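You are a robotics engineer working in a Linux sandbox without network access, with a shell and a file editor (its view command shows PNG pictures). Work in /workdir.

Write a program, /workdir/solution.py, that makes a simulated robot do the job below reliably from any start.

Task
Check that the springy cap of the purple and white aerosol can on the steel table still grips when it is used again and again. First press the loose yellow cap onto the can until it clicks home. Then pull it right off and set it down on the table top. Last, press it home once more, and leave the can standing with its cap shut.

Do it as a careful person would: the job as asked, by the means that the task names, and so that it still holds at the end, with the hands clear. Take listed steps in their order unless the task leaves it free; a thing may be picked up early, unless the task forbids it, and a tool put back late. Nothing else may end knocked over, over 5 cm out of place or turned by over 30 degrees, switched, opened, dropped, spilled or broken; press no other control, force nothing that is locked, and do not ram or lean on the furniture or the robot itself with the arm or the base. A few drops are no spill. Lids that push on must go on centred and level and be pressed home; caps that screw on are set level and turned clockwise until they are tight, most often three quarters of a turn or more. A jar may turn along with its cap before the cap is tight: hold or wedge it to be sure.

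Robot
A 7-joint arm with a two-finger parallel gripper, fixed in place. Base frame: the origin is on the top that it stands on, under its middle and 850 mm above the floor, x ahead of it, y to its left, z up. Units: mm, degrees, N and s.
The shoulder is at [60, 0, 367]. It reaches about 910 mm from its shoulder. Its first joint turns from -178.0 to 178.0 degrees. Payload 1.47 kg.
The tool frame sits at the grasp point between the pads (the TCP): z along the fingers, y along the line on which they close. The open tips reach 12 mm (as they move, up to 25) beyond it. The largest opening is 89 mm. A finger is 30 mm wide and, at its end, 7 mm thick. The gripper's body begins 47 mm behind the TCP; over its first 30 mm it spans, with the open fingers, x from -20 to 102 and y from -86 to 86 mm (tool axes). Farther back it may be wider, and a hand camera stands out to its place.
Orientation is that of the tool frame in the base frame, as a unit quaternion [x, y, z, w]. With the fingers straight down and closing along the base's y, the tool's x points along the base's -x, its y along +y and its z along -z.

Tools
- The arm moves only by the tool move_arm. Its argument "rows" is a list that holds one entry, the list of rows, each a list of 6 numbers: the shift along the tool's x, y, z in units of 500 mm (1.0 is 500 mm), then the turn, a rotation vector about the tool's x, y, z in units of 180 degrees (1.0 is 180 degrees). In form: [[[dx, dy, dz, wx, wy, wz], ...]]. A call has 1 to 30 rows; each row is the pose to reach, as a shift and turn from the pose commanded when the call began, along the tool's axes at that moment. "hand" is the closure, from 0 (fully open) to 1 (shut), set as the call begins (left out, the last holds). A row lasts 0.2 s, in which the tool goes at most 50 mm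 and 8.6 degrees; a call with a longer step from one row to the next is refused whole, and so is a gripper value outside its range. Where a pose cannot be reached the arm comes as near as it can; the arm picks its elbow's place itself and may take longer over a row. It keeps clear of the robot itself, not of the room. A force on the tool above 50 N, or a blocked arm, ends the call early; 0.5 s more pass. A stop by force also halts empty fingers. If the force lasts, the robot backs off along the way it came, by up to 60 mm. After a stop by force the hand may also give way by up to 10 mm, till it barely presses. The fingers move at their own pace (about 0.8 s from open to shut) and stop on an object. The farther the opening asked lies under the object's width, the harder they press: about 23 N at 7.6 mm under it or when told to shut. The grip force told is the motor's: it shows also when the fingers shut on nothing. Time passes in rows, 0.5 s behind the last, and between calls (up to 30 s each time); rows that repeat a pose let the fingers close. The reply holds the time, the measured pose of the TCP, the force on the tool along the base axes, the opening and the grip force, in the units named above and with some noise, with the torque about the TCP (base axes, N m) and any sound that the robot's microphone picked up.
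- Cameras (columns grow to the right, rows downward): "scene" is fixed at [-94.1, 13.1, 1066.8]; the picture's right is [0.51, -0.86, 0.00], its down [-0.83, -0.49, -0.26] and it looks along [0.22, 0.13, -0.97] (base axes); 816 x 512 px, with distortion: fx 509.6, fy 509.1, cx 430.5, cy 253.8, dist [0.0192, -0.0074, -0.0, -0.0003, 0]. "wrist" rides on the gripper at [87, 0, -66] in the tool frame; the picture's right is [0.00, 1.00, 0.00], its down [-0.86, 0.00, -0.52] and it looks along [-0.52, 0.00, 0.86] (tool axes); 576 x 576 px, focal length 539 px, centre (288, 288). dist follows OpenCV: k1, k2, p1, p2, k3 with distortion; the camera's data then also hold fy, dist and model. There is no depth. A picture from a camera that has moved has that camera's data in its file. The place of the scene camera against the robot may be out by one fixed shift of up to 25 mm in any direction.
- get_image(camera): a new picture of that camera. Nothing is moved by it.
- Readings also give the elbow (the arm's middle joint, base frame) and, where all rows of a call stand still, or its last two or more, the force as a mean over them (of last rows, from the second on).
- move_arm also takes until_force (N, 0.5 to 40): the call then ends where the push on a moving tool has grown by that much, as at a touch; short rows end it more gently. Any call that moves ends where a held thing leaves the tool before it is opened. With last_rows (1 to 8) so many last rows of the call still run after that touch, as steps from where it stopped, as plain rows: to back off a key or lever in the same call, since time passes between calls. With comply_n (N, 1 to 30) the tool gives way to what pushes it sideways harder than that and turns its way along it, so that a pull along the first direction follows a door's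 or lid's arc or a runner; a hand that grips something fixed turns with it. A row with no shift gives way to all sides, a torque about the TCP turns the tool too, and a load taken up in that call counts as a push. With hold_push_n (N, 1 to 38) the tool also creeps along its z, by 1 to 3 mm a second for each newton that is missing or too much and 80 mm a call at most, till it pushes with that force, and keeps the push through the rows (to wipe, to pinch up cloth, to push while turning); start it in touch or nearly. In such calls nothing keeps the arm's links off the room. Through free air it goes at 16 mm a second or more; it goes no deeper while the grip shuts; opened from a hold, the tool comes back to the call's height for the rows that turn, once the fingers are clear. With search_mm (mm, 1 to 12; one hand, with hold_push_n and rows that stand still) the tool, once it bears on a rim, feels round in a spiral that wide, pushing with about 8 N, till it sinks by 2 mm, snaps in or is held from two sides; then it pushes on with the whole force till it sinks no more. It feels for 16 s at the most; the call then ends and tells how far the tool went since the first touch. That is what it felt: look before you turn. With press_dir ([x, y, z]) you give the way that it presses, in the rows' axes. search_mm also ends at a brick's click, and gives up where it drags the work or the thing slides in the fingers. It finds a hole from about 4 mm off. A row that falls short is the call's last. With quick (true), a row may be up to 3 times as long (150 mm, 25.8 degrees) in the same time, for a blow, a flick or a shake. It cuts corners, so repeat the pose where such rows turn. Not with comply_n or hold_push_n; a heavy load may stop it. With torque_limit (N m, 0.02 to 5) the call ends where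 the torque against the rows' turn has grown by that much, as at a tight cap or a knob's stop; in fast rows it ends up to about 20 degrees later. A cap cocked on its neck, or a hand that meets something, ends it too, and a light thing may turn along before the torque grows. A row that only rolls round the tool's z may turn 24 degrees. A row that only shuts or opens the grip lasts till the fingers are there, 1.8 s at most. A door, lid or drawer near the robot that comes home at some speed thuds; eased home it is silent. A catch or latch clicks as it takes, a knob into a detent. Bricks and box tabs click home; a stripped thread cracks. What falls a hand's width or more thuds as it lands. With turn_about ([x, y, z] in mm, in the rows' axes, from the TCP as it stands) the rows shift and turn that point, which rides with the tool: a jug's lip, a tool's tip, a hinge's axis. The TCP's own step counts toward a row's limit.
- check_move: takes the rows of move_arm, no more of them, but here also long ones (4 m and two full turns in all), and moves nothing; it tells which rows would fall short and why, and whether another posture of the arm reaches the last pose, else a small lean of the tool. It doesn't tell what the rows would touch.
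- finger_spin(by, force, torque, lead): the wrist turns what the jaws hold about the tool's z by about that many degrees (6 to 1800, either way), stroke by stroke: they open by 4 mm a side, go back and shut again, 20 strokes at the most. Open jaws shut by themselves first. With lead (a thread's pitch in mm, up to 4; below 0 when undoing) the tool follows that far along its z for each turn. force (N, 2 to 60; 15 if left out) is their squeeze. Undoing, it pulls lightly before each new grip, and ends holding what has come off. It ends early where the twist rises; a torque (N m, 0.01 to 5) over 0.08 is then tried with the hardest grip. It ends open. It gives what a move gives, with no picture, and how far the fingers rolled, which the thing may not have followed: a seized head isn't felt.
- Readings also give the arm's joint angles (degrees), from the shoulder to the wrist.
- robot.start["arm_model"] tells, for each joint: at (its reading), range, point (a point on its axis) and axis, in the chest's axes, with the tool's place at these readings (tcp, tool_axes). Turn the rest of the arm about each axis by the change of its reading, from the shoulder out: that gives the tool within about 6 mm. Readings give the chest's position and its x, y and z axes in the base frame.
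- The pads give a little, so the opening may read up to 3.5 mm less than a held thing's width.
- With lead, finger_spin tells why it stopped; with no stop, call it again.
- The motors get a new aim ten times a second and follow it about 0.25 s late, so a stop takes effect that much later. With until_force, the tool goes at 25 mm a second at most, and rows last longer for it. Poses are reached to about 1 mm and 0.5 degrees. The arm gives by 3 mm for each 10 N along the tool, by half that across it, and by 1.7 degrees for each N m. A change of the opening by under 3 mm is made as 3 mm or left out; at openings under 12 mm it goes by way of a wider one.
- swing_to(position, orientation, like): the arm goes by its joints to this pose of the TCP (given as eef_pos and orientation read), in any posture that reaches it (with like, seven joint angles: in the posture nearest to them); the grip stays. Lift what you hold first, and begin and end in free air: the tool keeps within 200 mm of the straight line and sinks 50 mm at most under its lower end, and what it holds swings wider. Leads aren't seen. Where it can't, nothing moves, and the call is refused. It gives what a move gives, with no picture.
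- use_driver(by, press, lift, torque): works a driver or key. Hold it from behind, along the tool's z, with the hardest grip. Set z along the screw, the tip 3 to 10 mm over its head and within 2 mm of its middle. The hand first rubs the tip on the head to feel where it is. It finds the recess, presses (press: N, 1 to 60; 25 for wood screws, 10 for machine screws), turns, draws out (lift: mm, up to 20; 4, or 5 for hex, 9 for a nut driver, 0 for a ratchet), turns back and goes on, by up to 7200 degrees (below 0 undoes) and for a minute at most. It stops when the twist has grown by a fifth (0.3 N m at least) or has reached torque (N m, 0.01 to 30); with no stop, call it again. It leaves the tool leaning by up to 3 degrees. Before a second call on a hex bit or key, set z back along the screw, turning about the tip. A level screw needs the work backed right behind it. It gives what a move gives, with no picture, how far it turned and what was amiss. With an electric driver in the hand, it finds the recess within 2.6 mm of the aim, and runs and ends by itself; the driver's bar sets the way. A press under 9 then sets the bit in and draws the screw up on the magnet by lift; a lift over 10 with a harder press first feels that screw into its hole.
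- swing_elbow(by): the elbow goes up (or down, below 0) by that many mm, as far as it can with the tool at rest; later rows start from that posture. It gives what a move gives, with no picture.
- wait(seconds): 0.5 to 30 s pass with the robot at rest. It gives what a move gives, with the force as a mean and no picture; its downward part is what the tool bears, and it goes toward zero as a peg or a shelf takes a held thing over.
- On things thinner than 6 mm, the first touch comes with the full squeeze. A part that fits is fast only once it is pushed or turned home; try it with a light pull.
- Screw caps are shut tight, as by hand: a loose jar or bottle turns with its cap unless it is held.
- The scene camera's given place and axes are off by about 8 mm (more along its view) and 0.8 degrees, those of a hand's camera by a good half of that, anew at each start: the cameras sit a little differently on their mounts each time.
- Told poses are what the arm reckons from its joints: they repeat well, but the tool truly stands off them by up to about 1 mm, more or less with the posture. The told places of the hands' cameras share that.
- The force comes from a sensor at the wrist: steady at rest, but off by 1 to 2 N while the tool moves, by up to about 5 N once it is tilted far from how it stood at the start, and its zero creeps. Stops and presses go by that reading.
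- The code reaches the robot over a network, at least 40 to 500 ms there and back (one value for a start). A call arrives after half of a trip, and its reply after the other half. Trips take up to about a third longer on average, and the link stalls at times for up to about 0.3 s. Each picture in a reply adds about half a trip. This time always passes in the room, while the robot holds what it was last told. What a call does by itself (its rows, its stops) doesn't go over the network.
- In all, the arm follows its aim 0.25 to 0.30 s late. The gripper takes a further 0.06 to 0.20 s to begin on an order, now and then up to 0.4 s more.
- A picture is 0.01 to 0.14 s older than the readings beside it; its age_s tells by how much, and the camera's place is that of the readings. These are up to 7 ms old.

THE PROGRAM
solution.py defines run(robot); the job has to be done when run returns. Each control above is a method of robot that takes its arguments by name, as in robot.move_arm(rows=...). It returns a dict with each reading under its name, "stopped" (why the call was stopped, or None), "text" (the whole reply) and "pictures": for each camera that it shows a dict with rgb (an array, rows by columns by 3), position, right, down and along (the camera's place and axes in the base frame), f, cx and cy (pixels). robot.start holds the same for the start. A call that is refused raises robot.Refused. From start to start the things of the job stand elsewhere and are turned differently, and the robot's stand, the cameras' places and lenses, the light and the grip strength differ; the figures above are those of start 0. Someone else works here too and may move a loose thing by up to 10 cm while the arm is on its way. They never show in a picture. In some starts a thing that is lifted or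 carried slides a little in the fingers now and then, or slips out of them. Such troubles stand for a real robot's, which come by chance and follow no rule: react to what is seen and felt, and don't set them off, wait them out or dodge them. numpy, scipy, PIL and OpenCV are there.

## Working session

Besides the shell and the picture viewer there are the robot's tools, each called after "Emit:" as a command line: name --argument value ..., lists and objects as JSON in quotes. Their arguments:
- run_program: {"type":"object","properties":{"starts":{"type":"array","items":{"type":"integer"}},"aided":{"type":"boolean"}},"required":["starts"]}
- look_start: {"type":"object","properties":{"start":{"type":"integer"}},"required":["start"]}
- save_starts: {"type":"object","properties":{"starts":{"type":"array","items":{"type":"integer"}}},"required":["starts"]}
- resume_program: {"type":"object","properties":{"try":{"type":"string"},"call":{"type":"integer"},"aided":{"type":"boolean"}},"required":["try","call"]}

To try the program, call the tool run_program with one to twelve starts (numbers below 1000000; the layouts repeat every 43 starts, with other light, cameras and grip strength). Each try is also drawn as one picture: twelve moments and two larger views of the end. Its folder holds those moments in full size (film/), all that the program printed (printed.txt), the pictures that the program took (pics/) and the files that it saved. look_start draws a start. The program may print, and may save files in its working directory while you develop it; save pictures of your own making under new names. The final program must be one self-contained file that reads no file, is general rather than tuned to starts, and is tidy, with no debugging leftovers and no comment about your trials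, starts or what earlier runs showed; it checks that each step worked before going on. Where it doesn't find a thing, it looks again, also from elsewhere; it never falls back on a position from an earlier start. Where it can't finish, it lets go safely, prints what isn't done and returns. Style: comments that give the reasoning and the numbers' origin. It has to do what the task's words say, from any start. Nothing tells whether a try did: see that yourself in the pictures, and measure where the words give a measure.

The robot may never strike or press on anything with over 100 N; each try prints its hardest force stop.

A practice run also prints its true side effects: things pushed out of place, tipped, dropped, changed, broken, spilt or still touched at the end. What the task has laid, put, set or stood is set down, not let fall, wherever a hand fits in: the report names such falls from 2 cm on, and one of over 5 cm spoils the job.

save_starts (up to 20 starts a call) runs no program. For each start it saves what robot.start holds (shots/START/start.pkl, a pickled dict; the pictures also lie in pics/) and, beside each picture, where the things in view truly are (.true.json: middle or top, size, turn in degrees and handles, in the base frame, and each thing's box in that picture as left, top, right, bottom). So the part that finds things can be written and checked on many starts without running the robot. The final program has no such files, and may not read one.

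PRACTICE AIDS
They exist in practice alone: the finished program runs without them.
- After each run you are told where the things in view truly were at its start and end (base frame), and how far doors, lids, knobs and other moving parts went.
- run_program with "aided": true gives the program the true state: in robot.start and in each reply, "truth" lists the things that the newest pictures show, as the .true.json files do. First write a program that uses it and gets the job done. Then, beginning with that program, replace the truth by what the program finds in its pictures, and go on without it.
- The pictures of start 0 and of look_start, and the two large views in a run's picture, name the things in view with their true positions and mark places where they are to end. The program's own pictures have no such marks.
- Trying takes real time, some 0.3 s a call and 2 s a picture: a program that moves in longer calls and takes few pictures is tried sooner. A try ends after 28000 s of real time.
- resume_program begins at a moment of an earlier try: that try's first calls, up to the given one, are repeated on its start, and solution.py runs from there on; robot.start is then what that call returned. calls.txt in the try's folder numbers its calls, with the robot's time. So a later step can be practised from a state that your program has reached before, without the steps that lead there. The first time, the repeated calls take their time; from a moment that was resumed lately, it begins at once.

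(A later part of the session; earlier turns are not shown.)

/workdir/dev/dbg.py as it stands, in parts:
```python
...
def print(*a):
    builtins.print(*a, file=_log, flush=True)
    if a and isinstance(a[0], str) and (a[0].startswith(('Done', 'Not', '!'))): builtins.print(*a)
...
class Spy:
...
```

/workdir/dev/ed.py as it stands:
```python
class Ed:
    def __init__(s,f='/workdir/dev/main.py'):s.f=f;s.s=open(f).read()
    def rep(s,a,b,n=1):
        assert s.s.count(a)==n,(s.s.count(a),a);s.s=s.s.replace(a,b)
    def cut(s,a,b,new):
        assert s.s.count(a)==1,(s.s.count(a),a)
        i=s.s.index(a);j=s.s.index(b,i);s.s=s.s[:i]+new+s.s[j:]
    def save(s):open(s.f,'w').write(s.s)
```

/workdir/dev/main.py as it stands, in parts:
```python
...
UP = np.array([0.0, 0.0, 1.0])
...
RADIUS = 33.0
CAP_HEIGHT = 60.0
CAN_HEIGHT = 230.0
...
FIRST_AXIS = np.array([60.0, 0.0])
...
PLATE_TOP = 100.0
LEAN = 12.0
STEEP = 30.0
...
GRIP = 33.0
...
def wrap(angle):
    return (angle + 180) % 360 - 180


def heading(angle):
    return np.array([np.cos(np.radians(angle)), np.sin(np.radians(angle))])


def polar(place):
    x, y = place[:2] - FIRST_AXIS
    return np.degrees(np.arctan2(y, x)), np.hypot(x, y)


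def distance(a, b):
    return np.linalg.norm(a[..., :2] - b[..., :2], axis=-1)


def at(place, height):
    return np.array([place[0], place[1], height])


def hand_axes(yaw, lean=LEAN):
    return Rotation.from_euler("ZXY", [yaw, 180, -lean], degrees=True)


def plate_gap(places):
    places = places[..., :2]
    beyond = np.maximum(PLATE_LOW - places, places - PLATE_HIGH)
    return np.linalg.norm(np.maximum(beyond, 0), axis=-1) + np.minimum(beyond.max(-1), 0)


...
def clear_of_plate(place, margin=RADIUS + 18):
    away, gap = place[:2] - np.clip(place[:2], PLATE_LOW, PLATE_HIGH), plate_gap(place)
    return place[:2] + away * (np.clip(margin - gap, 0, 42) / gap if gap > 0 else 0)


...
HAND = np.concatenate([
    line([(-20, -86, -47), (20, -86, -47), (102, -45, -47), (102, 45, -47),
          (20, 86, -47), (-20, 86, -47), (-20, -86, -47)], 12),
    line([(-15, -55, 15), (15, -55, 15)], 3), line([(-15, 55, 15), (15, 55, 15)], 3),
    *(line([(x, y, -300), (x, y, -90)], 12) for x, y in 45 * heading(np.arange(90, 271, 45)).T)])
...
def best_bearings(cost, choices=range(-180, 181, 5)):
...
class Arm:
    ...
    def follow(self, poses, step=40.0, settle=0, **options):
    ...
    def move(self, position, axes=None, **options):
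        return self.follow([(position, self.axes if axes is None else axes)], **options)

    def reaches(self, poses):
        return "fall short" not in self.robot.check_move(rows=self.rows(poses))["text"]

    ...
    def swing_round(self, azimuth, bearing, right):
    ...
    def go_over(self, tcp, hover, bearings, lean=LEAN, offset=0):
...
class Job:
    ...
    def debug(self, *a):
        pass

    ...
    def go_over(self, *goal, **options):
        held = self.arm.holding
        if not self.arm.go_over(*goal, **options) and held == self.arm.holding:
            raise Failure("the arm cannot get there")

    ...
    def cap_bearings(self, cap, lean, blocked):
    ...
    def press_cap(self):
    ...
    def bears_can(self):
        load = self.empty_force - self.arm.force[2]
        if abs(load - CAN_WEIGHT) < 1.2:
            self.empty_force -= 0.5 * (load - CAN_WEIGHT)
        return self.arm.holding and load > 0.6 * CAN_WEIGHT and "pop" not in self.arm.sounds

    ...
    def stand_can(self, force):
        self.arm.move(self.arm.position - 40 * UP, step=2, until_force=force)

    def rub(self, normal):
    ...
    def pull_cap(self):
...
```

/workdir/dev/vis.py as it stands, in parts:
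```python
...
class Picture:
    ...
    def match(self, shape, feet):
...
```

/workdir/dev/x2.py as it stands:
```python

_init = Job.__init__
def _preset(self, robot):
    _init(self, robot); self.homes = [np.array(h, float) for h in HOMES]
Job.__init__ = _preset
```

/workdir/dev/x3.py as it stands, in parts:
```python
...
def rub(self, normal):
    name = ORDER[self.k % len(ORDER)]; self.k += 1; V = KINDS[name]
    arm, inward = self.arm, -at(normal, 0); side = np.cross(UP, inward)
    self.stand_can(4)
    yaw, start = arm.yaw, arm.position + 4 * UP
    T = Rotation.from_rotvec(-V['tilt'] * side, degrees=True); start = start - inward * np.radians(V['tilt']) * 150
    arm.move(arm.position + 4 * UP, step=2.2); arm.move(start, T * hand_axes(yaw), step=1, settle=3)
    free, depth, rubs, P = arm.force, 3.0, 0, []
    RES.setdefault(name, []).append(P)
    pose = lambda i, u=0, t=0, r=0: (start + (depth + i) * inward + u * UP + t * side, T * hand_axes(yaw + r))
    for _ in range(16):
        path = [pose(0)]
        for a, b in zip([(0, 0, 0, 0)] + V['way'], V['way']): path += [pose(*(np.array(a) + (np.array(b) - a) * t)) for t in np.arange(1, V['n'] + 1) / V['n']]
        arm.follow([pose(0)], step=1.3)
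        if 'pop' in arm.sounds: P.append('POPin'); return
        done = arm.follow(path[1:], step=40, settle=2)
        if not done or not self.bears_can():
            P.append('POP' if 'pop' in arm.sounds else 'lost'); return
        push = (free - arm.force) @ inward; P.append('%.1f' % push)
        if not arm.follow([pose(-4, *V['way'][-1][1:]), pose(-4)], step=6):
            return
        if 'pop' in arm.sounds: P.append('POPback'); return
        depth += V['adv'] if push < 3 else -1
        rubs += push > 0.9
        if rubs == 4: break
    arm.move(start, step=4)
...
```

Emit:
resume_program --try "057_start21" --call 28

```text
start 21: the program ran to its end; ended at 965 s after 602 calls; force stops 0; side effects: tile foam can was pushed out of place; picture: runs/061_start21/film.png
truly, at the start (base frame, mm): aerosol can middle [66.0, -222.0, 115.0], turned -57.0 degrees; steel side table top [83.0, -158.0, 0.0], turned -135.0 degrees; lever of the door to the golf den middle [-113.0, -602.0, 92.0], turned to -0.0 degrees (shut 0.0, open 40.0)
truly, at the end (base frame, mm): aerosol can middle [60.0, -161.0, 115.0], turned -61.0 degrees; lid middle [60.0, -161.0, 230.0], turned -164.0 degrees; white hand towel middle [322.0, -311.0, 272.0], its own corners [[385.0, -246.0, 73.0], [261.0, -384.0, 75.0], [261.0, -387.0, 106.0], [393.0, -253.0, 107.0]], 5% lying open; nail brush middle [247.0, -318.0, 15.0], turned -135.0 degrees
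truly, parts that move: lever of the door to the golf den turns from 0 (shut) to 40 (open) degrees: -0 at the start, -0 to -0 on the way, -0 at the end
in1.5 4 / 5 0.4 1.5 1.0 1.3 1.6 | -0.1 -0.3 -0.0 0.7 POP | -0.2 0.0 0.3 POP | -0.0 0.1 1.3 1.1 POP | 0.9 1.2 1.9 0.7 POP
out1.5 0 / 5 0.9 1.1 0.7 0.8 1.2 | 1.1 1.2 1.2 0.8 1.0 | 0.1 1.4 1.2 1.0 1.1 | 1.2 0.8 0.9 1.1 1.0 | 1.1 0.4 0.9 0.8 1.5
in0.7 2 / 5 -0.2 0.5 1.4 2.2 POPin | 0.4 1.6 1.3 1.8 1.7 | 1.4 1.3 1.1 0.7 1.3 | 0.3 1.9 1.6 1.5 1.5 | 0.1 0.1 -0.0 1.1 POP
```

```bash
cd /workdir && sed -i "s/rubs == 4/rubs == 9/; s/P\[-5:\]/P[2:]/; s/for _ in range(16):/for _ in range(14):/" dev/x3.py && cat > dev/p.py <<'E'
CAN0=(68,-224);HOME0=(198,-198)
K=dict(way=[(0,10,0,0)],n=4,adv=1.5)
KINDS={'in1.5':dict(K,tilt=1.5),'in2.5':dict(K,tilt=2.5),'in5':dict(K,tilt=5)}
ORDER=list(KINDS);ROUNDS=15
E
cat dev/main.py dev/dbg.py dev/x3.py dev/p.py > solution.py
```

```text
(no output)
```

Emit:
resume_program --try "057_start21" --call 28

```text
start 21: the program ran to its end; ended at 934 s after 578 calls; force stops 0; side effects: tile foam can was pushed out of place; picture: runs/062_start21/film.png
truly, at the start (base frame, mm): aerosol can middle [66.0, -222.0, 115.0], turned -57.0 degrees; steel side table top [83.0, -158.0, 0.0], turned -135.0 degrees; lever of the door to the golf den middle [-113.0, -602.0, 92.0], turned to -0.0 degrees (shut 0.0, open 40.0)
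truly, at the end (base frame, mm): aerosol can middle [71.0, -161.0, 115.0], turned -63.0 degrees; lid middle [71.0, -161.0, 230.0], turned -161.0 degrees; white hand towel middle [322.0, -311.0, 272.0], its own corners [[385.0, -246.0, 73.0], [261.0, -384.0, 75.0], [261.0, -387.0, 106.0], [393.0, -253.0, 107.0]], 5% lying open; nail brush middle [247.0, -318.0, 15.0], turned -135.0 degrees
truly, parts that move: lever of the door to the golf den turns from 0 (shut) to 40 (open) degrees: -0 at the start, -0 to -0 on the way, -0 at the end
in1.5 4 / 5 0.8 2.0 1.7 1.4 1.9 1.4 1.6 2.0 1.9 1.9 | 0.3 0.8 0.9 1.2 1.8 POP | 0.1 1.1 POP | 0.8 POP | 1.1 1.4 POP
in2.5 4 / 5 0.4 0.8 0.6 1.0 0.9 1.8 1.0 1.0 0.9 1.0 0.9 1.1 | -0.1 0.5 1.2 POP | 0.1 POP | 0.3 POP | 0.0 POP
in5 5 / 5 0.7 0.8 0.6 1.1 1.0 1.0 1.2 0.7 0.7 1.5 1.5 POP | 0.5 POP | POP | 1.5 1.3 1.5 1.1 1.5 1.2 POP | 1.1 POP
```

```bash
cd /workdir && python3 - <<'E'
import re
for r in('061','062'):
    L=open(f'runs/{r}_start21/log.txt').read().split('\n');out=[]
    for i,l in enumerate(L):
        if 'pull_cap/note PIC' in l: out.append('\n'+L[i+1].split('sup')[0].strip())
        elif re.match(r'\d+ t\d+ press_cap \[',l) and 'stopped' in l: out.append('snap' if 'snap' in l else 'FAIL')
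        elif 'thud' in l or 'set_down_cap/grip' in l: out.append('!'+l[:60])
    print(*out)
E
```

```text
can [  63.7 -165.3    5.8] [-0.1  0.1] snap 
can [  64.6 -165.5    5.9] [-0.1  0.1] snap 
can [  63.3 -164.9    4.5] [-0.1  0.2] snap 
can [  64.9 -165.3    5.5] [-0.1  0.1] snap 
can [  65.7 -167.1    5.5] [-0.1  0.1] snap 
can [  62.6 -165.2    5.6] [-0.1  0.2] snap

can None snap 
can [  73.4 -166.9    5.7] [-0.1  0.1] snap 
can [  73.6 -164.3    4.8] [-0.2  0.1] snap 
can [  72.  -163.9    5.6] [-0.1 -0. ] snap 
can [  72.1 -163.1    5.6] [-0.1  0.1] snap 
can [  71.5 -163.4    5.5] [-0.1  0.1] snap 
can [  72.1 -164.     3.8] [-0.1  0.2] snap 
can [  72.1 -164.8    5.8] [-0.1  0.1] snap 
can [  72.5 -163.8    5.6] [-0.1  0.1] snap 
can [  74.3 -163.6    5.4] [-0.1 -0. ] snap 
can [  72.6 -163.6    5.5] [-0.1  0.1] snap 
can [  71.7 -162.5    4.4] [-0.1  0.1] snap 
can [  73.  -163.4    5.5] [-0.1 -0. ] snap
```

```bash
cd /workdir && python3 - <<'E'
import sys;sys.path.insert(0,'dev')
from ed import Ed
e=Ed()
e.cut("    def rub(self, normal):","    def pull_cap(self):",'''    def rub(self):
        arm, inward = self.arm, -at(self.normal, 0)
        self.stand_can(4)
        axes, start = hand_axes(arm.yaw), arm.position + 5 * UP
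        lever = (start[2] - 82) * UP

        def pose(depth, tilt, rise):
            turn = Rotation.from_rotvec(tilt * np.cross(inward, UP), degrees=True)
            return start - lever + turn.apply(lever) + depth * inward + rise * UP, turn * axes

        arm.move(start, axes, step=2.2)
        arm.move(*pose(0, 4, 0), step=2.2, settle=3)
        free, depth, tilt, push = arm.force, 2.0, 4.0, 0.0
        for _ in range(18):
            low = pose(depth, tilt, 0)
            tilt -= push > 0.7
            if not arm.follow([low, pose(depth, tilt, 10)], step=2.5, settle=2) or not self.bears_can():
                return
            push = (free - arm.force) @ inward
            self.debug("push", "%.1f %.1f %.1f" % (depth, tilt, push))
            if not arm.follow([pose(depth - 4, tilt, 10), pose(depth - 4, tilt, 0)], step=6) or not self.bears_can():
                return
            depth += 1.5 if push < 0.7 else 0.5 if push < 2 else -1
            if tilt < -1:
                break
        arm.move(start, axes, step=4)

''')
e.rep("self.rub(self.normal)","self.rub()")
e.rep("distance(self.can, self.route[0][0]) < 15","distance(self.can, self.route[0][0]) < (15 if attempt else 0)")
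e.rep('''        for _ in range(6):
            if distance(self.can, self.route''','''        for attempt in range(6):
            if distance(self.can, self.route''')
e.save()
E
cat > dev/x3.py <<'E'

# experiment: pull and press repeatedly at the rub spot
LIMIT = 5000
def run(robot):
    robot = Spy(robot); job = Job(robot); job.can = np.array(CAN0, float); job.homes = [np.array(HOME0, float), job.can.copy()]
    for k in range(TRIALS):
        job.pull_cap(); job.press_cap()
E
cat > dev/t18.py <<'E'
import glob,re,sys
for run in sorted(sum((glob.glob('/workdir/runs/%s*'%a) for a in sys.argv[1:]),[])):
    S=[]
    for l in open(run+'/log.txt'):
        if 'rub/stand_can' in l:S.append('|')
        elif l.startswith('     push'):d,t,p=l.split()[1:];S.append(p if t=='4.0' else p+'@'+t[:-2])
        elif 'pop' in l:S.append('POP' if 'rub' in l else 'POP:'+l.split()[2].split('/')[-1])
    print(run.split('/')[-1].replace('start',''),' '.join(S))
E
printf 'CAN0=(68,-224);HOME0=(198,-198);TRIALS=10\n' > dev/p.py; cat dev/main.py dev/dbg.py dev/x3.py dev/p.py > solution.py
```

```text
(no output)
```

Emit:
resume_program --try "057_start21" --call 28

```text
start 21: the program ran to its end; ended at 686 s after 378 calls; force stops 0; side effects: tile foam can was pushed out of place; picture: runs/063_start21/film.png
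truly, at the start (base frame, mm): aerosol can middle [66.0, -222.0, 115.0], turned -57.0 degrees; steel side table top [83.0, -158.0, 0.0], turned -135.0 degrees; lever of the door to the golf den middle [-113.0, -602.0, 92.0], turned to -0.0 degrees (shut 0.0, open 40.0)
truly, at the end (base frame, mm): aerosol can middle [70.0, -161.0, 115.0], turned -60.0 degrees; lid middle [70.0, -161.0, 230.0], turned -162.0 degrees; white hand towel middle [322.0, -311.0, 272.0], its own corners [[385.0, -246.0, 73.0], [261.0, -384.0, 75.0], [261.0, -387.0, 106.0], [393.0, -253.0, 107.0]], 5% lying open; nail brush middle [247.0, -318.0, 15.0], turned -135.0 degrees
truly, parts that move: lever of the door to the golf den turns from 0 (shut) to 40 (open) degrees: -0 at the start, -0 to -0 on the way, -0 at the end
```

```bash
cd /workdir/dev && python3 t18.py 063; grep -c FAIL ../runs/063*/log.txt; python3 brief.py 063
```

```text
063_21 | 0.5 0.2 1.4 0.6@3 1.0@3 1.2@2 0.4@1 1.5@1 1.6@0 1.5@-1 1.5@-2 | 0.2 0.6 0.1 POP | 0.3 -0.0 POP | 0.5 0.7 0.5 1.6 0.9@3 1.0@2 1.5@1 1.6@0 1.7@-1 1.8@-2 | -0.3 -0.3 -0.1 0.8 1.0@3 0.5@2 0.5@2 1.1@2 POP | 0.0 0.0 0.1 0.7 0.8@3 0.5@2 1.5@2 POP | -0.2 0.1 0.8 0.6@3 0.9@3 0.1@2 POP | 0.7 0.2@3 0.4@3 0.6@3 1.3@3 0.9@2 POP | 0.0 -0.4 0.1 1.0 POP | 0.0 0.3 0.2 1.1 0.7@3 0.5@2 POP | 0.5 0.2 0.1 0.3 0.2 0.1 1.0 POP | -0.4 -0.2 -0.1 -0.1 POP
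0
063_start21 t 686 pics 42 54:pop@rub16 62:PRESS+ 78:pop@rub20 86:PRESS+ 147:pop@rub41 155:PRESS+ 160:STOP@pull_cap/grip_can 183:pop@rub49 191:PRESS+ 215:pop@rub57 223:PRESS+ 247:pop@rub64 255:PRESS+ 274:pop@rub69 282:PRESS+ 306:pop@rub77 314:PRESS+ 340:pop@rub85 348:PRESS+ 368:pop@rub91 376:PRESS+
```

```bash
cd /workdir && sed -n '/^153 /,/^168 /p' runs/063_start21/log.txt | cut -c1-200; sed -n '/^def run/,$p' dev/main.py | head -5 >/dev/null
```

```text
153 t308 press_cap/line_up [  69.9 -164.8  252.4] F [ 0.3  0.6 -0.3] w 64.3 g 17.3   
154 press_cap/line_up PIC wrist []
     held [  71.3 -163.9  223.8] [0.1 1.9] sup [1.  0.8 0.  0.6]
     can [  71.5 -164.1    5.3] [-0.1  0.1] sup [0.2 0.8 0.8 0.8 1.  0.9 0.7 1. ]
     diff [ 0.2 -0.2 18.5]
155 t312 press_cap [  70.  -166.   232.6] F [-0.1  0.5  0.5] w 64.3 g 27.1  stopped in row 17: the force on the tool changed by as much as w ['heard: snap']
156 t314 press_cap/release/grip [  70.8 -165.3  232.6] F [-0.1 -0.  -0.3] w 88.3 g 0.0   
157 t316 press_cap/release [  70.2 -165.2  294.6] F [ 0.4  0.  -0.4] w 88.3 g 0.0   
158 pull_cap/grip_can/over_shut_can PIC wrist []
     can [  71.6 -164.3    5.9] [-0.1  0.1] sup [0.  0.7 0.8 0.8 1.  0.9 0.8 0.9]
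     seated [  71.1 -162.9  203.1] [-0.2 -0.3] sup [0.4 0.9 1.  1. ]
     diff [-0.   1.  -2.7]
159 t317 pull_cap/grip_can [  71.2 -164.3  290.3] F [ 0.5  0.2 -0.1] w 88.3 g 0.2   
160 t318 pull_cap/grip_can [  71.1 -164.3  290.5] F [ 0.4 -0.1 -0.2] w 88.3 g 0.0  stopped in row 1: the arm was blocked (arm near the robot's body 
161 t319 pull_cap/grip_can/swing_elbow [  71.1 -164.4  290.4] F [ 0.8 -0.3 -0.3] w 88.3 g 0.0   
162 t322 pull_cap/grip_can [  71.2 -163.6  233.5] F [ 0.4 -0.3 -0.2] w 88.3 g 0.2   
163 t324 pull_cap/grip_can/grip [  71.  -163.7  233.8] F [-0.4 -0.5  0.3] w 64.3 g 25.3   
164 t326 pull_cap/lift [  71.1 -164.   243. ] F [ 0.4  0.1 -5.1] w 64.3 g 25.2   
165 t327 pull_cap/carry [  72.2 -168.9  243.8] F [ 0.3  0.  -5.3] w 64.3 g 25.1   
166 t329 pull_cap/rub/stand_can [  72.4 -169.   233.7] F [ 0.1  0.8 -3.1] w 64.3 g 25.6  stopped in row 7: the force on the tool changed by as much as wa 
167 t330 pull_cap/rub [  72.1 -168.   238.8] F [ 0.5 -0.3 -5.5] w 64.3 g 24.8   
168 t333 pull_cap/rub [  73.  -180.4  238.2] F [ 0.4  0.1 -5.2] w 64.3 g 24.9   
```

```bash
cd /workdir && printf 'HOMES=[(280,0),(171,-175)]\n' > dev/p.py; cat dev/main.py dev/dbg.py dev/x2.py dev/p.py > solution.py
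```

```text
(no output)
```

Emit:
resume_program --try "057_start14" --call 92 --aided true

```text
start 14: the program ran to its end; ended at 512 s after 186 calls; force stops 0; side effects: tile foam can was pushed out of place; picture: runs/064_start14/film.png
truly, at the start (base frame, mm): aerosol can middle [171.0, -175.0, 115.0], turned -139.0 degrees; steel side table top [170.0, -53.0, 0.0], turned -90.0 degrees; white hand towel middle [448.0, 7.0, 272.0], its own corners [[447.0, 98.0, 73.0], [456.0, -87.0, 75.0], [458.0, -90.0, 107.0], [457.0, 98.0, 107.0]], 5% lying open; lid middle [280.0, 0.0, 30.0], turned -90.0 degrees; nail brush middle [400.0, -50.0, 15.0], turned -90.0 degrees
truly, at the end (base frame, mm): aerosol can middle [121.0, -163.0, 115.0], turned -152.0 degrees; steel side table top [170.0, -53.0, 0.0], turned -90.0 degrees; lid middle [121.0, -163.0, 230.0], turned 164.0 degrees; white hand towel middle [448.0, 7.0, 272.0], its own corners [[447.0, 98.0, 73.0], [456.0, -87.0, 75.0], [458.0, -90.0, 107.0], [457.0, 98.0, 107.0]], 5% lying open
truly, parts that move: lever of the door to the golf den turns from 0 (shut) to 40 (open) degrees: -0 at the start, -0 to -0 on the way, -0 at the end; cold lever of the sink tap turns from 0 (shut) to 80 (open) degrees: 0 at the start, 0 to 0 on the way, 0 at the end
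Done
```

Emit:
resume_program --try "057_start18" --call 100 --aided true

```text
start 18: the program ran to its end; ended at 174 s after 19 calls; force stops 0; side effects: tile foam can/cap is still touched; picture: runs/065_start18/film.png
truly, at the start (base frame, mm): aerosol can middle [107.0, -221.0, 115.0], turned -34.0 degrees; steel side table top [170.0, -53.0, 0.0], turned -90.0 degrees; lever of the door to the golf den middle [345.0, -505.0, 92.0], turned to -0.0 degrees (shut 0.0, open 40.0)
truly, at the end (base frame, mm): steel side table top [170.0, -53.0, 0.0], turned -90.0 degrees; white hand towel middle [448.0, 7.0, 272.0], its own corners [[447.0, 98.0, 73.0], [456.0, -87.0, 75.0], [458.0, -90.0, 107.0], [457.0, 98.0, 107.0]], 5% lying open; lid middle [158.0, -14.0, 42.0], turned 157.0 degrees; nail brush middle [400.0, -50.0, 15.0], turned -90.0 degrees
truly, parts that move: lever of the door to the golf den turns from 0 (shut) to 40 (open) degrees: -0 at the start, -0 to -0 on the way, -0 at the end; paper roll of the paper towel holder turns from 0 (shut) to 360 (open) degrees: 0 at the start, 0 to 0 on the way, 0 at the end
Not done: the arm cannot get there
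```

```bash
cd /workdir/dev && python3 brief.py 064 065; python3 t18.py 064 065
```

```text
064_start14 t 512 pics 31 1:F 5:F 24:TIP 37:thud@lower_cap[280, 0, 192] 37:LOST@press_cap/pick_cap/set_down_cap/lower_cap 39:TIP 42:F 59:thud@lower_cap[280, 1, 162] 59:LOST@press_cap/pick_cap/set_down_cap/lower_cap 61:TIP 64:F 84:TIP 100:TIP 120:PRESS+ 143:pop@rub6 173:PRESS+ Done
065_start18 t 174 pics 7 1:F 5:F 8:F 18:CHE Not done: the arm cannot get there
064_14 | 0.7 0.5 0.5 0.6 0.7 POP
065_18 
```

```bash
cd /workdir && sed -n '/^10 /,/^62 /p' runs/064_start14/log.txt | sed 's/press_cap\/pick_cap\///' | cut -c1-190 | grep -v 'draw_in\|can None'; cut -c1-260 runs/065_start18/log.txt | tail -22
```

```text
10 t175 grasp_cap/go_over [213.9 -24.5 269.1] F [-0.4 -0.3 -0.1] w 88.4 g 0.0 [ -6 -57   0 167  -2  82  -8]  
11 t181 grasp_cap [214.2 -24.8 141.1] F [-0.4 -0.1 -0.2] w 88.4 g 0.1   
12 grasp_cap/note PIC wrist [('aer', [119.0, -162.0, 115.0], 0), ('lid', [173.0, -31.0, 30.0], 180)]
     cap 0.41 [179.8 -28.7  61.2] [ 0.1 -0. ] sup [0.  0.8 0.9 0.9]
13 t183 grasp_cap [207.2 -27.6  94.2] F [-0.2  0.1 -0.1] w 88.4 g 0.0   
14 t185 grasp_cap [179.4 -28.5  51.2] F [-0.4  0.1 -0.3] w 88.4 g 0.0   
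15 t187 grasp_cap/grip [179.8 -28.5  51.6] F [-0.2  0.   0.8] w 60.4 g 4.2   
16 t189 grasp_cap [187.  -28.9  95.2] F [-0.5 -0.1 -0.2] w 60.8 g 5.7   
18 t193 set_down_cap/lower_cap/go_over/swing_to [271.7  -0.1 320. ] F [-0.2  0.2 -0.5] w 60.4 g 5.1 [ 13 -53   0 159 -12  79 -70]  
20 t194 set_down_cap/lower_cap/go_over [280.5  -0.3 270. ] F [-0.7  0.2 -0.8] w 60.4 g 4.8 [ 13 -49  -1 165 -14  68 -68]  
21 t202 set_down_cap/lower_cap [280.9   0.6  88.1] F [-0.1  0.   0.5] w 60.4 g 4.6   
22 t204 set_down_cap/lower_cap [280.3   0.   59.3] F [-0.2 -0.2  0.6] w 60.4 g 4.6  stopped in row 8: the force on the tool changed by as much as wa 
23 t207 set_down_cap [277.8 -21.8  47.6] F [0.1 0.4 1.1] w 60.4 g 4.7   
24 t209 set_down_cap/grip [277.9 -21.8  47.5] F [-0.   0.2  1. ] w 88.8 g 0.0   
25 t212 set_down_cap [277.7 -22.2 140. ] F [-0.2  0.1 -0.2] w 88.8 g 0.0   
26 set_down_cap/note PIC wrist [('aer', [119.0, -162.0, 115.0], 0), ('lid', [283.0, -2.0, 33.0], 90)]
     cap 1.00 [280.2 -26.   34.5] [ 4.9 57.1] sup [1.  1.  0.  0.9]
28 t214 grasp_cap/go_over [283.5   4.7 269.6] F [ 0.   0.1 -0.8] w 88.8 g 0.0 [  8 -48   4 165  -9  67 -71]  
29 t220 grasp_cap [283.6   4.7 140.3] F [-0.3  0.4 -0.7] w 88.8 g 0.0   
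30 grasp_cap/note PIC wrist [('aer', [119.0, -162.0, 115.0], 0), ('lid', [283.0, -2.0, 33.0], 90)]
     cap 0.97 [279.9 -25.5  34. ] [ 5.1 57.1] sup [1.  0.9 0.  0.9]
31 t222 grasp_cap [281.8  -1.7  95.4] F [-0.1  0.  -1. ] w 88.8 g 0.0   
32 t225 grasp_cap [281.9  -1.4  38.7] F [-0.6  0.4 -0.6] w 88.8 g 0.0   
33 t227 grasp_cap/grip [281.8  -1.4  38.7] F [-0.5  0.2 -0.3] w 61.2 g 5.6   
34 t228 grasp_cap [282.2  -1.9  83.9] F [ 0.1  0.  -0.6] w 61.2 g 5.4   
36 t231 set_down_cap/lower_cap/go_over [280.3  -0.1 270. ] F [ 0.1  0.  -0.7] w 61.2 g 5.1 [  6 -49   5 165  -8  67 -72]  
37 t234 set_down_cap/lower_cap [280.    0.1 191.6] F [-0.5  0.  -0.4] w 58.8 g 0.1  stopped in row 4: the held thing left the tool; the commanded po ['heard: thud']
38 t236 set_down_cap/lower_cap/grip [280.2   0.  191.8] F [-0.3 -0.1  0.1] w 54.8 g 0.0   
39 t238 set_down_cap/grip [280.2   0.  191.7] F [-0.3 -0.   0.2] w 88.8 g 0.1   
40 t240 set_down_cap [280.3   0.7 236. ] F [ 0.2  0.  -0.3] w 88.8 g 0.0   
41 set_down_cap/note PIC wrist [('aer', [119.0, -162.0, 115.0], 0), ('lid', [250.0, 27.0, 30.0], 180)]
     cap 0.00 None
42 set_down_cap/find PIC scene [('aer', [119.0, -162.0, 115.0], 0), ('lid', [250.0, 27.0, 30.0], 180)]
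44 t244 set_down_cap/find/swing_to [212.9 151.6 320.1] F [ 0.1  0.5 -0.6] w 88.8 g 0.1 [ 57 -54   0 159 -12  77 -75]  
45 set_down_cap/find/note PIC wrist [('aer', [119.0, -162.0, 115.0], 0), ('lid', [250.0, 27.0, 30.0], 180)]
     cap 0.43 [245.2  31.5  61.2] [0. 0.] sup [0.  0.2 1.  1. ]
46 t247 grasp_cap/go_over/swing_to [237.1  29.6 319.4] F [-0.2  0.1 -0.4] w 88.8 g 0.1 [ 10 -51  -1 156   0  87   0]  
48 t249 grasp_cap/go_over [245.5  31.7 270.4] F [-0.3 -0.2 -0.3] w 88.8 g 0.0 [ 10 -47   0 162   0  76   1]  
49 t255 grasp_cap [245.3  31.2 140.4] F [-0.4 -0.2 -0.2] w 88.8 g 0.1   
50 grasp_cap/note PIC wrist [('aer', [119.0, -162.0, 115.0], 0), ('lid', [250.0, 27.0, 30.0], 180)]
     cap 0.30 [256.2  29.9  60.9] [0.1 0. ] sup [0.  0.4 1.  0.9]
51 t257 grasp_cap [256.2  30.4  94.3] F [-0.8 -0.1 -0.2] w 88.8 g 0.1   
52 t259 grasp_cap [256.6  30.   51.2] F [-0.2  0.  -0.1] w 88.8 g 0.1   
53 t261 grasp_cap/grip [256.6  30.1  51.7] F [-0.3 -0.   0.8] w 61.2 g 5.1   
54 t262 grasp_cap [256.2  29.5  96.1] F [-0.7 -0.3 -0.3] w 60.8 g 5.0   
56 t266 set_down_cap/lower_cap/go_over/swing_to [271.5   0.3 320.1] F [-0.2  0.3 -0.7] w 60.8 g 5.1 [ 13 -54   0 159 -12  78 -69]  
58 t268 set_down_cap/lower_cap/go_over [280.4  -0.5 269.6] F [-0.4  0.3 -0.2] w 60.8 g 4.7 [ 12 -49  -1 165 -14  68 -68]  
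59 t273 set_down_cap/lower_cap [279.9   1.3 162.4] F [0.  0.5 0. ] w 58.8 g 0.0  stopped in row 5: the held thing left the tool; the commanded po ['heard: thud']
60 t274 set_down_cap/lower_cap/grip [280.    1.2 162.4] F [-0.2  0.   0.2] w 54.8 g 0.1   
61 t277 set_down_cap/grip [280.    1.2 162.4] F [-0.2 -0.   0.2] w 88.8 g 0.0   
62 t279 set_down_cap [280.3   2.  206.8] F [-0.5  0.1 -0.4] w 88.8 g 0.0   
5 find PIC scene [('aer', [107.0, -221.0, 115.0], 0), ('lid', [158.0, -14.0, 42.0], 153)]
6 t156 find/swing_to [239.8 117.  319.3] F [0.2 0.  0.1] w 88.8 g 0.1 [ 46 -54   0 159 -12  78 -74]  
7 find/note PIC wrist [('aer', [107.0, -221.0, 115.0], 0), ('lid', [158.0, -14.0, 42.0], 153)]
     can None
     cap 0.74 [165.7  -1.5  64.1] [ -7.6 -39.3] sup [0.6 1.  0.1 1. ]
8 find PIC scene [('aer', [107.0, -221.0, 115.0], 0), ('lid', [158.0, -14.0, 42.0], 153)]
9 t159 find/swing_to [ 220.8 -143.   319.9] F [ 0.1  0.5 -0.2] w 88.8 g 0.0 [ -8 -56 -16 158 -24  83 -61]  
10 find/note PIC wrist [('aer', [107.0, -221.0, 115.0], 0), ('lid', [157.0, -14.0, 42.0], 153)]
     can [ 105.7 -220.5   -4.4] [ 0.3 -0. ] sup [0.  1.  0.7 1.  0.8 1.  0.6 0.8]
     seated None
     cap 0.00 None
11 t161 press_cap/pick_cap/grasp_cap/go_over/swing_to [236.4 -37.8 320.1] F [-0.1  0.1  0.1] w 88.8 g 0.1 [ -8 -51  -3 156  -2  87   2]  
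13 t163 press_cap/pick_cap/grasp_cap/go_over [205.5 -30.8 269.7] F [0.  0.2 0. ] w 88.8 g 0.1 [ -8 -59  -3 168  -2  83   2]  
14 t168 press_cap/pick_cap/grasp_cap [206.1 -31.2 139.9] F [0.1 0.2 0.2] w 88.8 g 0.1   
15 press_cap/pick_cap/grasp_cap/note PIC wrist [('aer', [107.0, -221.0, 115.0], 0), ('lid', [158.0, -14.0, 42.0], 153)]
     can None
     cap 0.39 [167.1 -17.4  62.2] [-36.1  22.1] sup [0.5 1.  0.3 1. ]
16 t171 press_cap/pick_cap/grasp_cap/go_over/draw_in [206.  -31.1 320. ] F [ 0.2  0.1 -0.1] w 88.8 g 0.1 [ 13 -63 -18 159 -12  94  17]  
17 t172 press_cap/pick_cap/grasp_cap/go_over/swing_to [243.7 -12.6 319.6] F [ 0.1  0.1 -0.1] w 88.8 g 0.0 [ -8 -51  -1 156   4  86  22]  
18 press_cap/pick_cap/grasp_cap/go_over/reaches CHECK would fall short: row 4, 5 (row 4: the arm would meet the robot's body; short by 26.0 mm and 2.0 degrees; no clear posture reaches
Not done: the arm cannot get there
19 t174 give_up/let_go/grip [243.8 -12.2 319.8] F [ 0.   0.2 -0.1] w 88.8 g 0.1   
```

```bash
cd /workdir && cat > dev/x4.py <<'E'

def run(robot):
    arm = Arm(robot)
    for az, right in ((-5, False), (100, False), (-95, False), (-95, True)):
      for bearing in (0, 45, 90):
        ok = arm.swing_round(az, bearing, right); out = []
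        for r in (90, 105, 120, 140, 160, 180, 200) if az == -5 else (160, 180, 200):
            good = None
            for lean in (12, 20, 26, 32, 38, 44):
                tcp = at(FIRST_AXIS + r * heading(az), 40); yaw = az + bearing
                far = at(FIRST_AXIS + 230 * heading(az), 150)
                if arm.reaches([(at(far, 320), arm.axes), (far, hand_axes(yaw, lean)), (at(far, 40), hand_axes(yaw, lean)), (tcp, hand_axes(yaw, lean))]): good = lean; break
            out.append((r, good))
        builtins.print(az, right, bearing, ok, out)
E
cat dev/main.py dev/dbg.py dev/x4.py > solution.py
```

```text
(no output)
```

Emit:
resume_program --try "057_start18" --call 100

```text
start 18: the program ran to its end; ended at 189 s after 191 calls; force stops 0; side effects: tile foam can/cap is still touched; picture: runs/066_start18/film.png
truly, at the start (base frame, mm): aerosol can middle [107.0, -221.0, 115.0], turned -34.0 degrees; steel side table top [170.0, -53.0, 0.0], turned -90.0 degrees; lever of the door to the golf den middle [345.0, -505.0, 92.0], turned to -0.0 degrees (shut 0.0, open 40.0)
truly, at the end (base frame, mm): aerosol can middle [107.0, -221.0, 115.0], turned -34.0 degrees; lid middle [158.0, -14.0, 41.0], turned 157.0 degrees
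truly, parts that move: lever of the door to the golf den turns from 0 (shut) to 40 (open) degrees: -0 at the start, -0 to -0 on the way, -0 at the end; paper roll of the paper towel holder turns from 0 (shut) to 360 (open) degrees: 0 at the start, 0 to 0 on the way, 0 at the end
-5 False 0 True [(90, 32), (105, 26), (120, 20), (140, 12), (160, 12), (180, 12), (200, 12)]
-5 False 45 True [(90, None), (105, None), (120, 20), (140, 12), (160, 12), (180, 12), (200, 12)]
-5 False 90 True [(90, None), (105, None), (120, None), (140, None), (160, 26), (180, 12), (200, 12)]
100 False 0 True [(160, None), (180, None), (200, None)]
100 False 45 True [(160, None), (180, None), (200, None)]
100 False 90 False [(160, None), (180, None), (200, None)]
-95 False 0 True [(160, 12), (180, 12), (200, 12)]
-95 False 45 True [(160, 44), (180, 12), (200, 12)]
-95 False 90 True [(160, None), (180, None), (200, None)]
-95 True 0 True [(160, 12), (180, 12), (200, 12)]
-95 True 45 True [(160, 44), (180, 12), (200, 12)]
-95 True 90 True [(160, None), (180, None), (200, None)]
```

```bash
cd /workdir/dev && python3 - <<'E'
from ed import Ed
e=Ed()
e.rep("STEEP = 30.0","STEEP = 32.0")
e.rep("(20, 86, -47), (-20, 86, -47), (-20, -86, -47)], 12),","(20, 86, -47), (-20, 86, -47), (-20, -86, -47), (102, 0, -47)], 12),")
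e.cut("def bearing_cost(","def shunned",'''def hand_gap(hand, can):
    gap = np.maximum(plate_gap(hand), hand[:, 2] - PLATE_TOP).min()
    if can is not None:
        gap = min(gap, np.maximum(distance(hand, can) - RADIUS, hand[:, 2] - CAN_HEIGHT).min())
    return gap


def bearing_cost(tcp, bearing, can=None, lean=LEAN):
    axes = hand_axes(polar(tcp)[0] + bearing, lean)
    hand = axes.apply(HAND) + tcp
    gap = np.maximum(plate_gap(hand), hand[:, 2] - PLATE_TOP).min()
    if can is not None and distance(can, tcp) > RADIUS:
        to_can = np.maximum(distance(hand, can) - RADIUS, hand[:, 2] - CAN_HEIGHT).min()
        if to_can < 0:
            return np.inf
        gap = min(gap, to_can)
    wrist = polar(tcp + axes.apply([0, 0, -247]))[1] - 76
    reach = distance(hand, FIRST_AXIS).max()
    return (8 * max(0, 25 - gap) + 40 * max(0, 3 - gap) + 3 * max(0, (170 if tcp[2] < 150 else 125) - wrist)
            + max(0, reach - 320) + 0.15 * abs(bearing))


''')
e.cut("def hand_gap(","def bearing_cost(","")
e.rep("if distance(self.position, tcp) < 60 and abs(bearings[0]","if bearings and distance(self.position, tcp) < 60 and abs(bearings[0]")
e.rep("hand_axes(yaw, LEAN + t * (lean - LEAN))) for t in (1 / 3, 2 / 3, 1)]","hand_axes(yaw, LEAN + min(t + offset / 45, 1) * (lean - LEAN)))\n                    for t in (1 / 3, 2 / 3, 1)]")
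e.rep('''        if not cap.lying:
            return best_bearings(cost)
''','''        if lean == STEEP:
            return best_bearings(cost, (-10, 0, 10))
        if not cap.lying:
            return best_bearings(cost)
''')
e.rep('''            yaw = cap.yaw + 90 * quarters if cap.lying else arm.yaw
            if np.linalg.norm(cap.middle - aim.middle) > 25 or cap.lying != aim.lying or abs(wrap(yaw - arm.yaw)) > 20:
''','''            turn = wrap(cap.yaw + 90 * quarters - arm.yaw) * cap.lying
            yaw = arm.yaw + (np.clip(turn, -12, 12) if lean == STEEP else turn)
            if np.linalg.norm(cap.middle - aim.middle) > 25 or cap.lying != aim.lying or abs(yaw - arm.yaw) > 20:
''')
e.rep('''            if distance(place, self.can) >= room:
                bearings = best_bearings(cost)
                choices''','''            bearings = best_bearings(cost)
            if bearings and distance(place, self.can) >= room:
                choices''')
e.save()
E
cd ..; printf 'HOMES=[(280,0),(107,-221)]\n' > dev/p.py; cat dev/main.py dev/dbg.py dev/x2.py dev/p.py > solution.py
```

```text
(no output)
```

Emit:
resume_program --try "057_start18" --call 100 --aided true

```text
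start 18: the program ran to its end; ended at 173 s after 19 calls; force stops 0; side effects: tile foam can/cap is still touched; picture: runs/067_start18/film.png
truly, at the start (base frame, mm): aerosol can middle [107.0, -221.0, 115.0], turned -34.0 degrees; steel side table top [170.0, -53.0, 0.0], turned -90.0 degrees; lever of the door to the golf den middle [345.0, -505.0, 92.0], turned to -0.0 degrees (shut 0.0, open 40.0)
truly, at the end (base frame, mm): aerosol can middle [107.0, -221.0, 115.0], turned -34.0 degrees; steel side table top [170.0, -53.0, 0.0], turned -90.0 degrees; white hand towel middle [448.0, 7.0, 272.0], its own corners [[447.0, 98.0, 73.0], [456.0, -87.0, 75.0], [458.0, -90.0, 107.0], [457.0, 98.0, 107.0]], 5% lying open; lid middle [158.0, -14.0, 42.0], turned 157.0 degrees; nail brush middle [400.0, -50.0, 15.0], turned -90.0 degrees
truly, parts that move: lever of the door to the golf den turns from 0 (shut) to 40 (open) degrees: -0 at the start, -0 to -0 on the way, -0 at the end
Not done: the arm cannot get there
```

```bash
cd /workdir/dev && python3 brief.py 067; python3 t18.py 067; sed -n '/^14 /,/^30 /p' ../runs/067_start18/log.txt | sed 's/press_cap\/pick_cap\///' | cut -c1-190 | grep -v 'draw_in\|can None'
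```

```text
067_start18 t 173 pics 7 1:F 5:F 8:F 18:CHE Not done: the arm cannot get there
067_18 
14 t168 grasp_cap [213.6 -28.4 140.4] F [0.1 0.2 0.1] w 88.8 g 0.0   
15 grasp_cap/note PIC wrist [('aer', [107.0, -221.0, 115.0], 0), ('lid', [158.0, -14.0, 42.0], 153)]
     cap 0.54 [167.3 -16.9  64.2] [-38.1  17.2] sup [0.5 1.  0.1 1. ]
17 t172 grasp_cap/go_over/swing_to [239.9 -15.7 320.6] F [-0.2 -0.1 -0.1] w 88.8 g 0.1 [ -3 -51   0 156  -2  87  -8]  
18 grasp_cap/go_over/reaches CHECK would fall short: row 5 (row 5: the arm would meet the robot's body; short by 76.0 mm and 0.0 degrees; no clear posture reaches th
Not done: the arm cannot get there
19 t173 give_up/let_go/grip [239.7 -15.9 320.6] F [ 0.   0.1 -0.1] w 88.8 g 0.1   
```

```bash
cd /workdir/dev && python3 - <<'E'
from ed import Ed
e=Ed()
e.rep("            self.go_over(at(aim.middle, floor + GRIP), max(hover, 270), self.cap_bearings(aim, lean, blocked), lean, offset)\n",
"            tcp = at(clear_of_plate(aim.middle, 26), floor + GRIP)\n            self.go_over(tcp, max(hover, 270), self.cap_bearings(aim, tcp, lean, blocked), lean, offset)\n")
e.rep('''    def cap_bearings(self, cap, lean, blocked):
        tcp = cap.middle + (GRIP - CAP_HEIGHT / 2) * UP

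''','''    def cap_bearings(self, cap, tcp, lean, blocked):
''')
e.rep("tcp = at(cap.middle - 6 * cap.axis * (not by_ends), floor + GRIP + rise)","tcp = at(clear_of_plate(cap.middle - 6 * cap.axis * (not by_ends), 26), floor + GRIP + rise)")
e.save()
E
cd ..; cat dev/main.py dev/dbg.py dev/x2.py dev/p.py > solution.py
```

```text
(no output)
```

Emit:
resume_program --try "057_start18" --call 100 --aided true

```text
start 18: the program ran to its end; ended at 951 s after 471 calls; force stops 0; side effects: nail brush tipped; nail brush was pushed out of place; picture: runs/068_start18/film.png
truly, at the start (base frame, mm): aerosol can middle [107.0, -221.0, 115.0], turned -34.0 degrees; steel side table top [170.0, -53.0, 0.0], turned -90.0 degrees; lever of the door to the golf den middle [345.0, -505.0, 92.0], turned to -0.0 degrees (shut 0.0, open 40.0)
truly, at the end (base frame, mm): aerosol can middle [108.0, -219.0, 115.0], turned -34.0 degrees; steel side table top [170.0, -53.0, 0.0], turned -90.0 degrees; lid middle [108.0, -219.0, 230.0], turned -175.0 degrees; white hand towel middle [448.0, 7.0, 272.0], its own corners [[447.0, 98.0, 73.0], [456.0, -87.0, 75.0], [458.0, -90.0, 107.0], [457.0, 98.0, 107.0]], 5% lying open; lever of the door to the golf den middle [345.0, -505.0, 92.0], turned to -0.0 degrees (shut 0.0, open 40.0); nail brush middle [376.0, -44.0, 16.0], turned -114.0 degrees
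truly, parts that move: lever of the door to the golf den turns from 0 (shut) to 40 (open) degrees: -0 at the start, -0 to -0 on the way, -0 at the end
Done
```

```bash
cd /workdir/dev && python3 brief.py 068; python3 t18.py 068; sed -n '/^14 /,/^36 /p' ../runs/068_start18/log.txt | sed 's/press_cap\/pick_cap\///' | cut -c1-190 | grep -v 'draw_in\|can None'
```

```text
068_start18 t 950 pics 46 1:F 5:F 8:F 16:F 20:F 23:F 31:F 35:F 38:F 57:TIP 71:thud@swing_to[272, 0, 320] 71:LOST@press_cap/pick_cap/set_down_cap/lower_cap/go_over/swing_to 73:TIP 94:PRESS+ 410:pop@rub113 440:PRESS+ Done
068_18 | 0.1 -0.0 -0.0 0.1 0.0 0.1 1.0 1.2@3 0.7@2 0.4@1 1.3@1 1.3@0 0.9@-1 1.3@-2 | -0.0 -0.0 -0.1 0.0 -0.2 -0.0 1.0 1.2@3 1.2@2 1.1@1 1.1@0 1.0@-1 1.2@-2 | 0.2 0.1 0.0 0.1 0.2 0.1 1.2 1.0@3 0.6@2 1.2@2 2.0@1 0.2@0 1.7@0 1.6@-1 2.0@-2 | 0.0 0.2 0.0 0.0 0.1 0.5 1.3 0.6@3 1.2@3 1.1@2 0.6@1 1.2@1 1.4@0 1.5@-1 1.8@-2 | 0.2 0.2 0.3 0.2 0.1 0.8 0.8@3 1.0@2 1.3@1 1.2@0 1.1@-1 1.7@-2 | 0.2 0.2 0.1 0.2 -0.0 0.5 1.1 0.7@3 1.1@2 0.8@1 1.3@0 1.6@-1 1.4@-2 | 0.2 0.0 -0.0 0.0 0.1 1.1 0.8@3 0.7@2 0.8@2 1.5@1 1.6@0 2.1@-1 1.4@-2 | 0.0 -0.1 0.0 -0.0 0.0 -0.1 0.5 POP
14 t168 grasp_cap [213.9 -28.9 140.1] F [0.1 0.1 0.1] w 88.8 g 0.0   
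15 grasp_cap/note PIC wrist [('aer', [107.0, -221.0, 115.0], 0), ('lid', [158.0, -14.0, 42.0], 153)]
     cap 0.00 None
16 grasp_cap/find PIC scene [('aer', [107.0, -221.0, 115.0], 0), ('lid', [158.0, -14.0, 42.0], 153)]
18 t173 grasp_cap/find/swing_to [ 224.1 -139.2  319.8] F [0.1 0.5 0. ] w 88.8 g 0.1 [ -8 -56 -15 158 -24  82 -61]  
19 grasp_cap/find/note PIC wrist [('aer', [107.0, -221.0, 115.0], 0), ('lid', [158.0, -14.0, 42.0], 153)]
     can [ 105.5 -220.7   -4.4] [ 0.3 -0.1] sup [0.1 1.  0.7 1.  0.8 0.9 0.7 0.7]
     seated None
     cap 0.00 None
20 grasp_cap/find PIC scene [('aer', [107.0, -221.0, 115.0], 0), ('lid', [158.0, -14.0, 42.0], 153)]
21 t175 grasp_cap/find/swing_to [243.4 112.  319.7] F [0.3 0.1 0. ] w 88.8 g 0.0 [ 44 -54   0 159 -12  77 -74]  
22 grasp_cap/find/note PIC wrist [('aer', [107.0, -221.0, 115.0], 0), ('lid', [158.0, -14.0, 42.0], 153)]
     cap 0.00 None
23 grasp_cap/find PIC scene [('aer', [107.0, -221.0, 115.0], 0), ('lid', [158.0, -14.0, 42.0], 153)]
24 t177 grasp_cap/find/swing_to [254.9  90.3 319.6] F [ 0.   0.2 -0.3] w 88.8 g 0.1 [ 37 -54   0 159 -12  77 -74]  
25 grasp_cap/find/note PIC wrist [('aer', [107.0, -221.0, 115.0], 0), ('lid', [158.0, -14.0, 42.0], 154)]
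     cap 0.72 [164.7  -4.5  69.3] [ -5.9 -34.2] sup [0.9 1.  0.1 1. ]
26 t180 grasp_cap/go_over/swing_to [236.2 -38.5 320. ] F [ 0.   0.1 -0.2] w 88.8 g 0.0 [ -8 -51  -2 156  -3  87  -6]  
28 t181 grasp_cap/go_over [207.8 -24.  270. ] F [-0.1  0.1  0. ] w 88.8 g 0.1 [ -7 -59  -1 168  -2  83  -5]  
29 t187 grasp_cap [207.9 -24.2 140. ] F [0.2 0.3 0. ] w 88.8 g 0.1   
30 grasp_cap/note PIC wrist [('aer', [107.0, -221.0, 115.0], 0), ('lid', [158.0, -14.0, 41.0], 154)]
     cap 0.00 None
31 grasp_cap/find PIC scene [('aer', [107.0, -221.0, 115.0], 0), ('lid', [158.0, -14.0, 41.0], 154)]
33 t192 grasp_cap/find/swing_to [ 223.5 -139.4  320.2] F [ 0.1  0.2 -0.3] w 88.8 g 0.0 [ -8 -56 -15 158 -24  82 -62]  
34 grasp_cap/find/note PIC wrist [('aer', [107.0, -221.0, 115.0], 0), ('lid', [158.0, -14.0, 41.0], 154)]
     can [ 105.4 -220.7   -4.5] [ 0.3 -0. ] sup [0.  1.  0.7 1.  0.8 1.  0.6 0.7]
     seated None
     cap 0.00 None
35 grasp_cap/find PIC scene [('aer', [107.0, -221.0, 115.0], 0), ('lid', [158.0, -14.0, 41.0], 154)]
36 t194 grasp_cap/find/swing_to [243.9 111.4 319.9] F [ 0.1  0.1 -0.1] w 88.8 g 0.0 [ 44 -54   0 159 -12  77 -74]  
```

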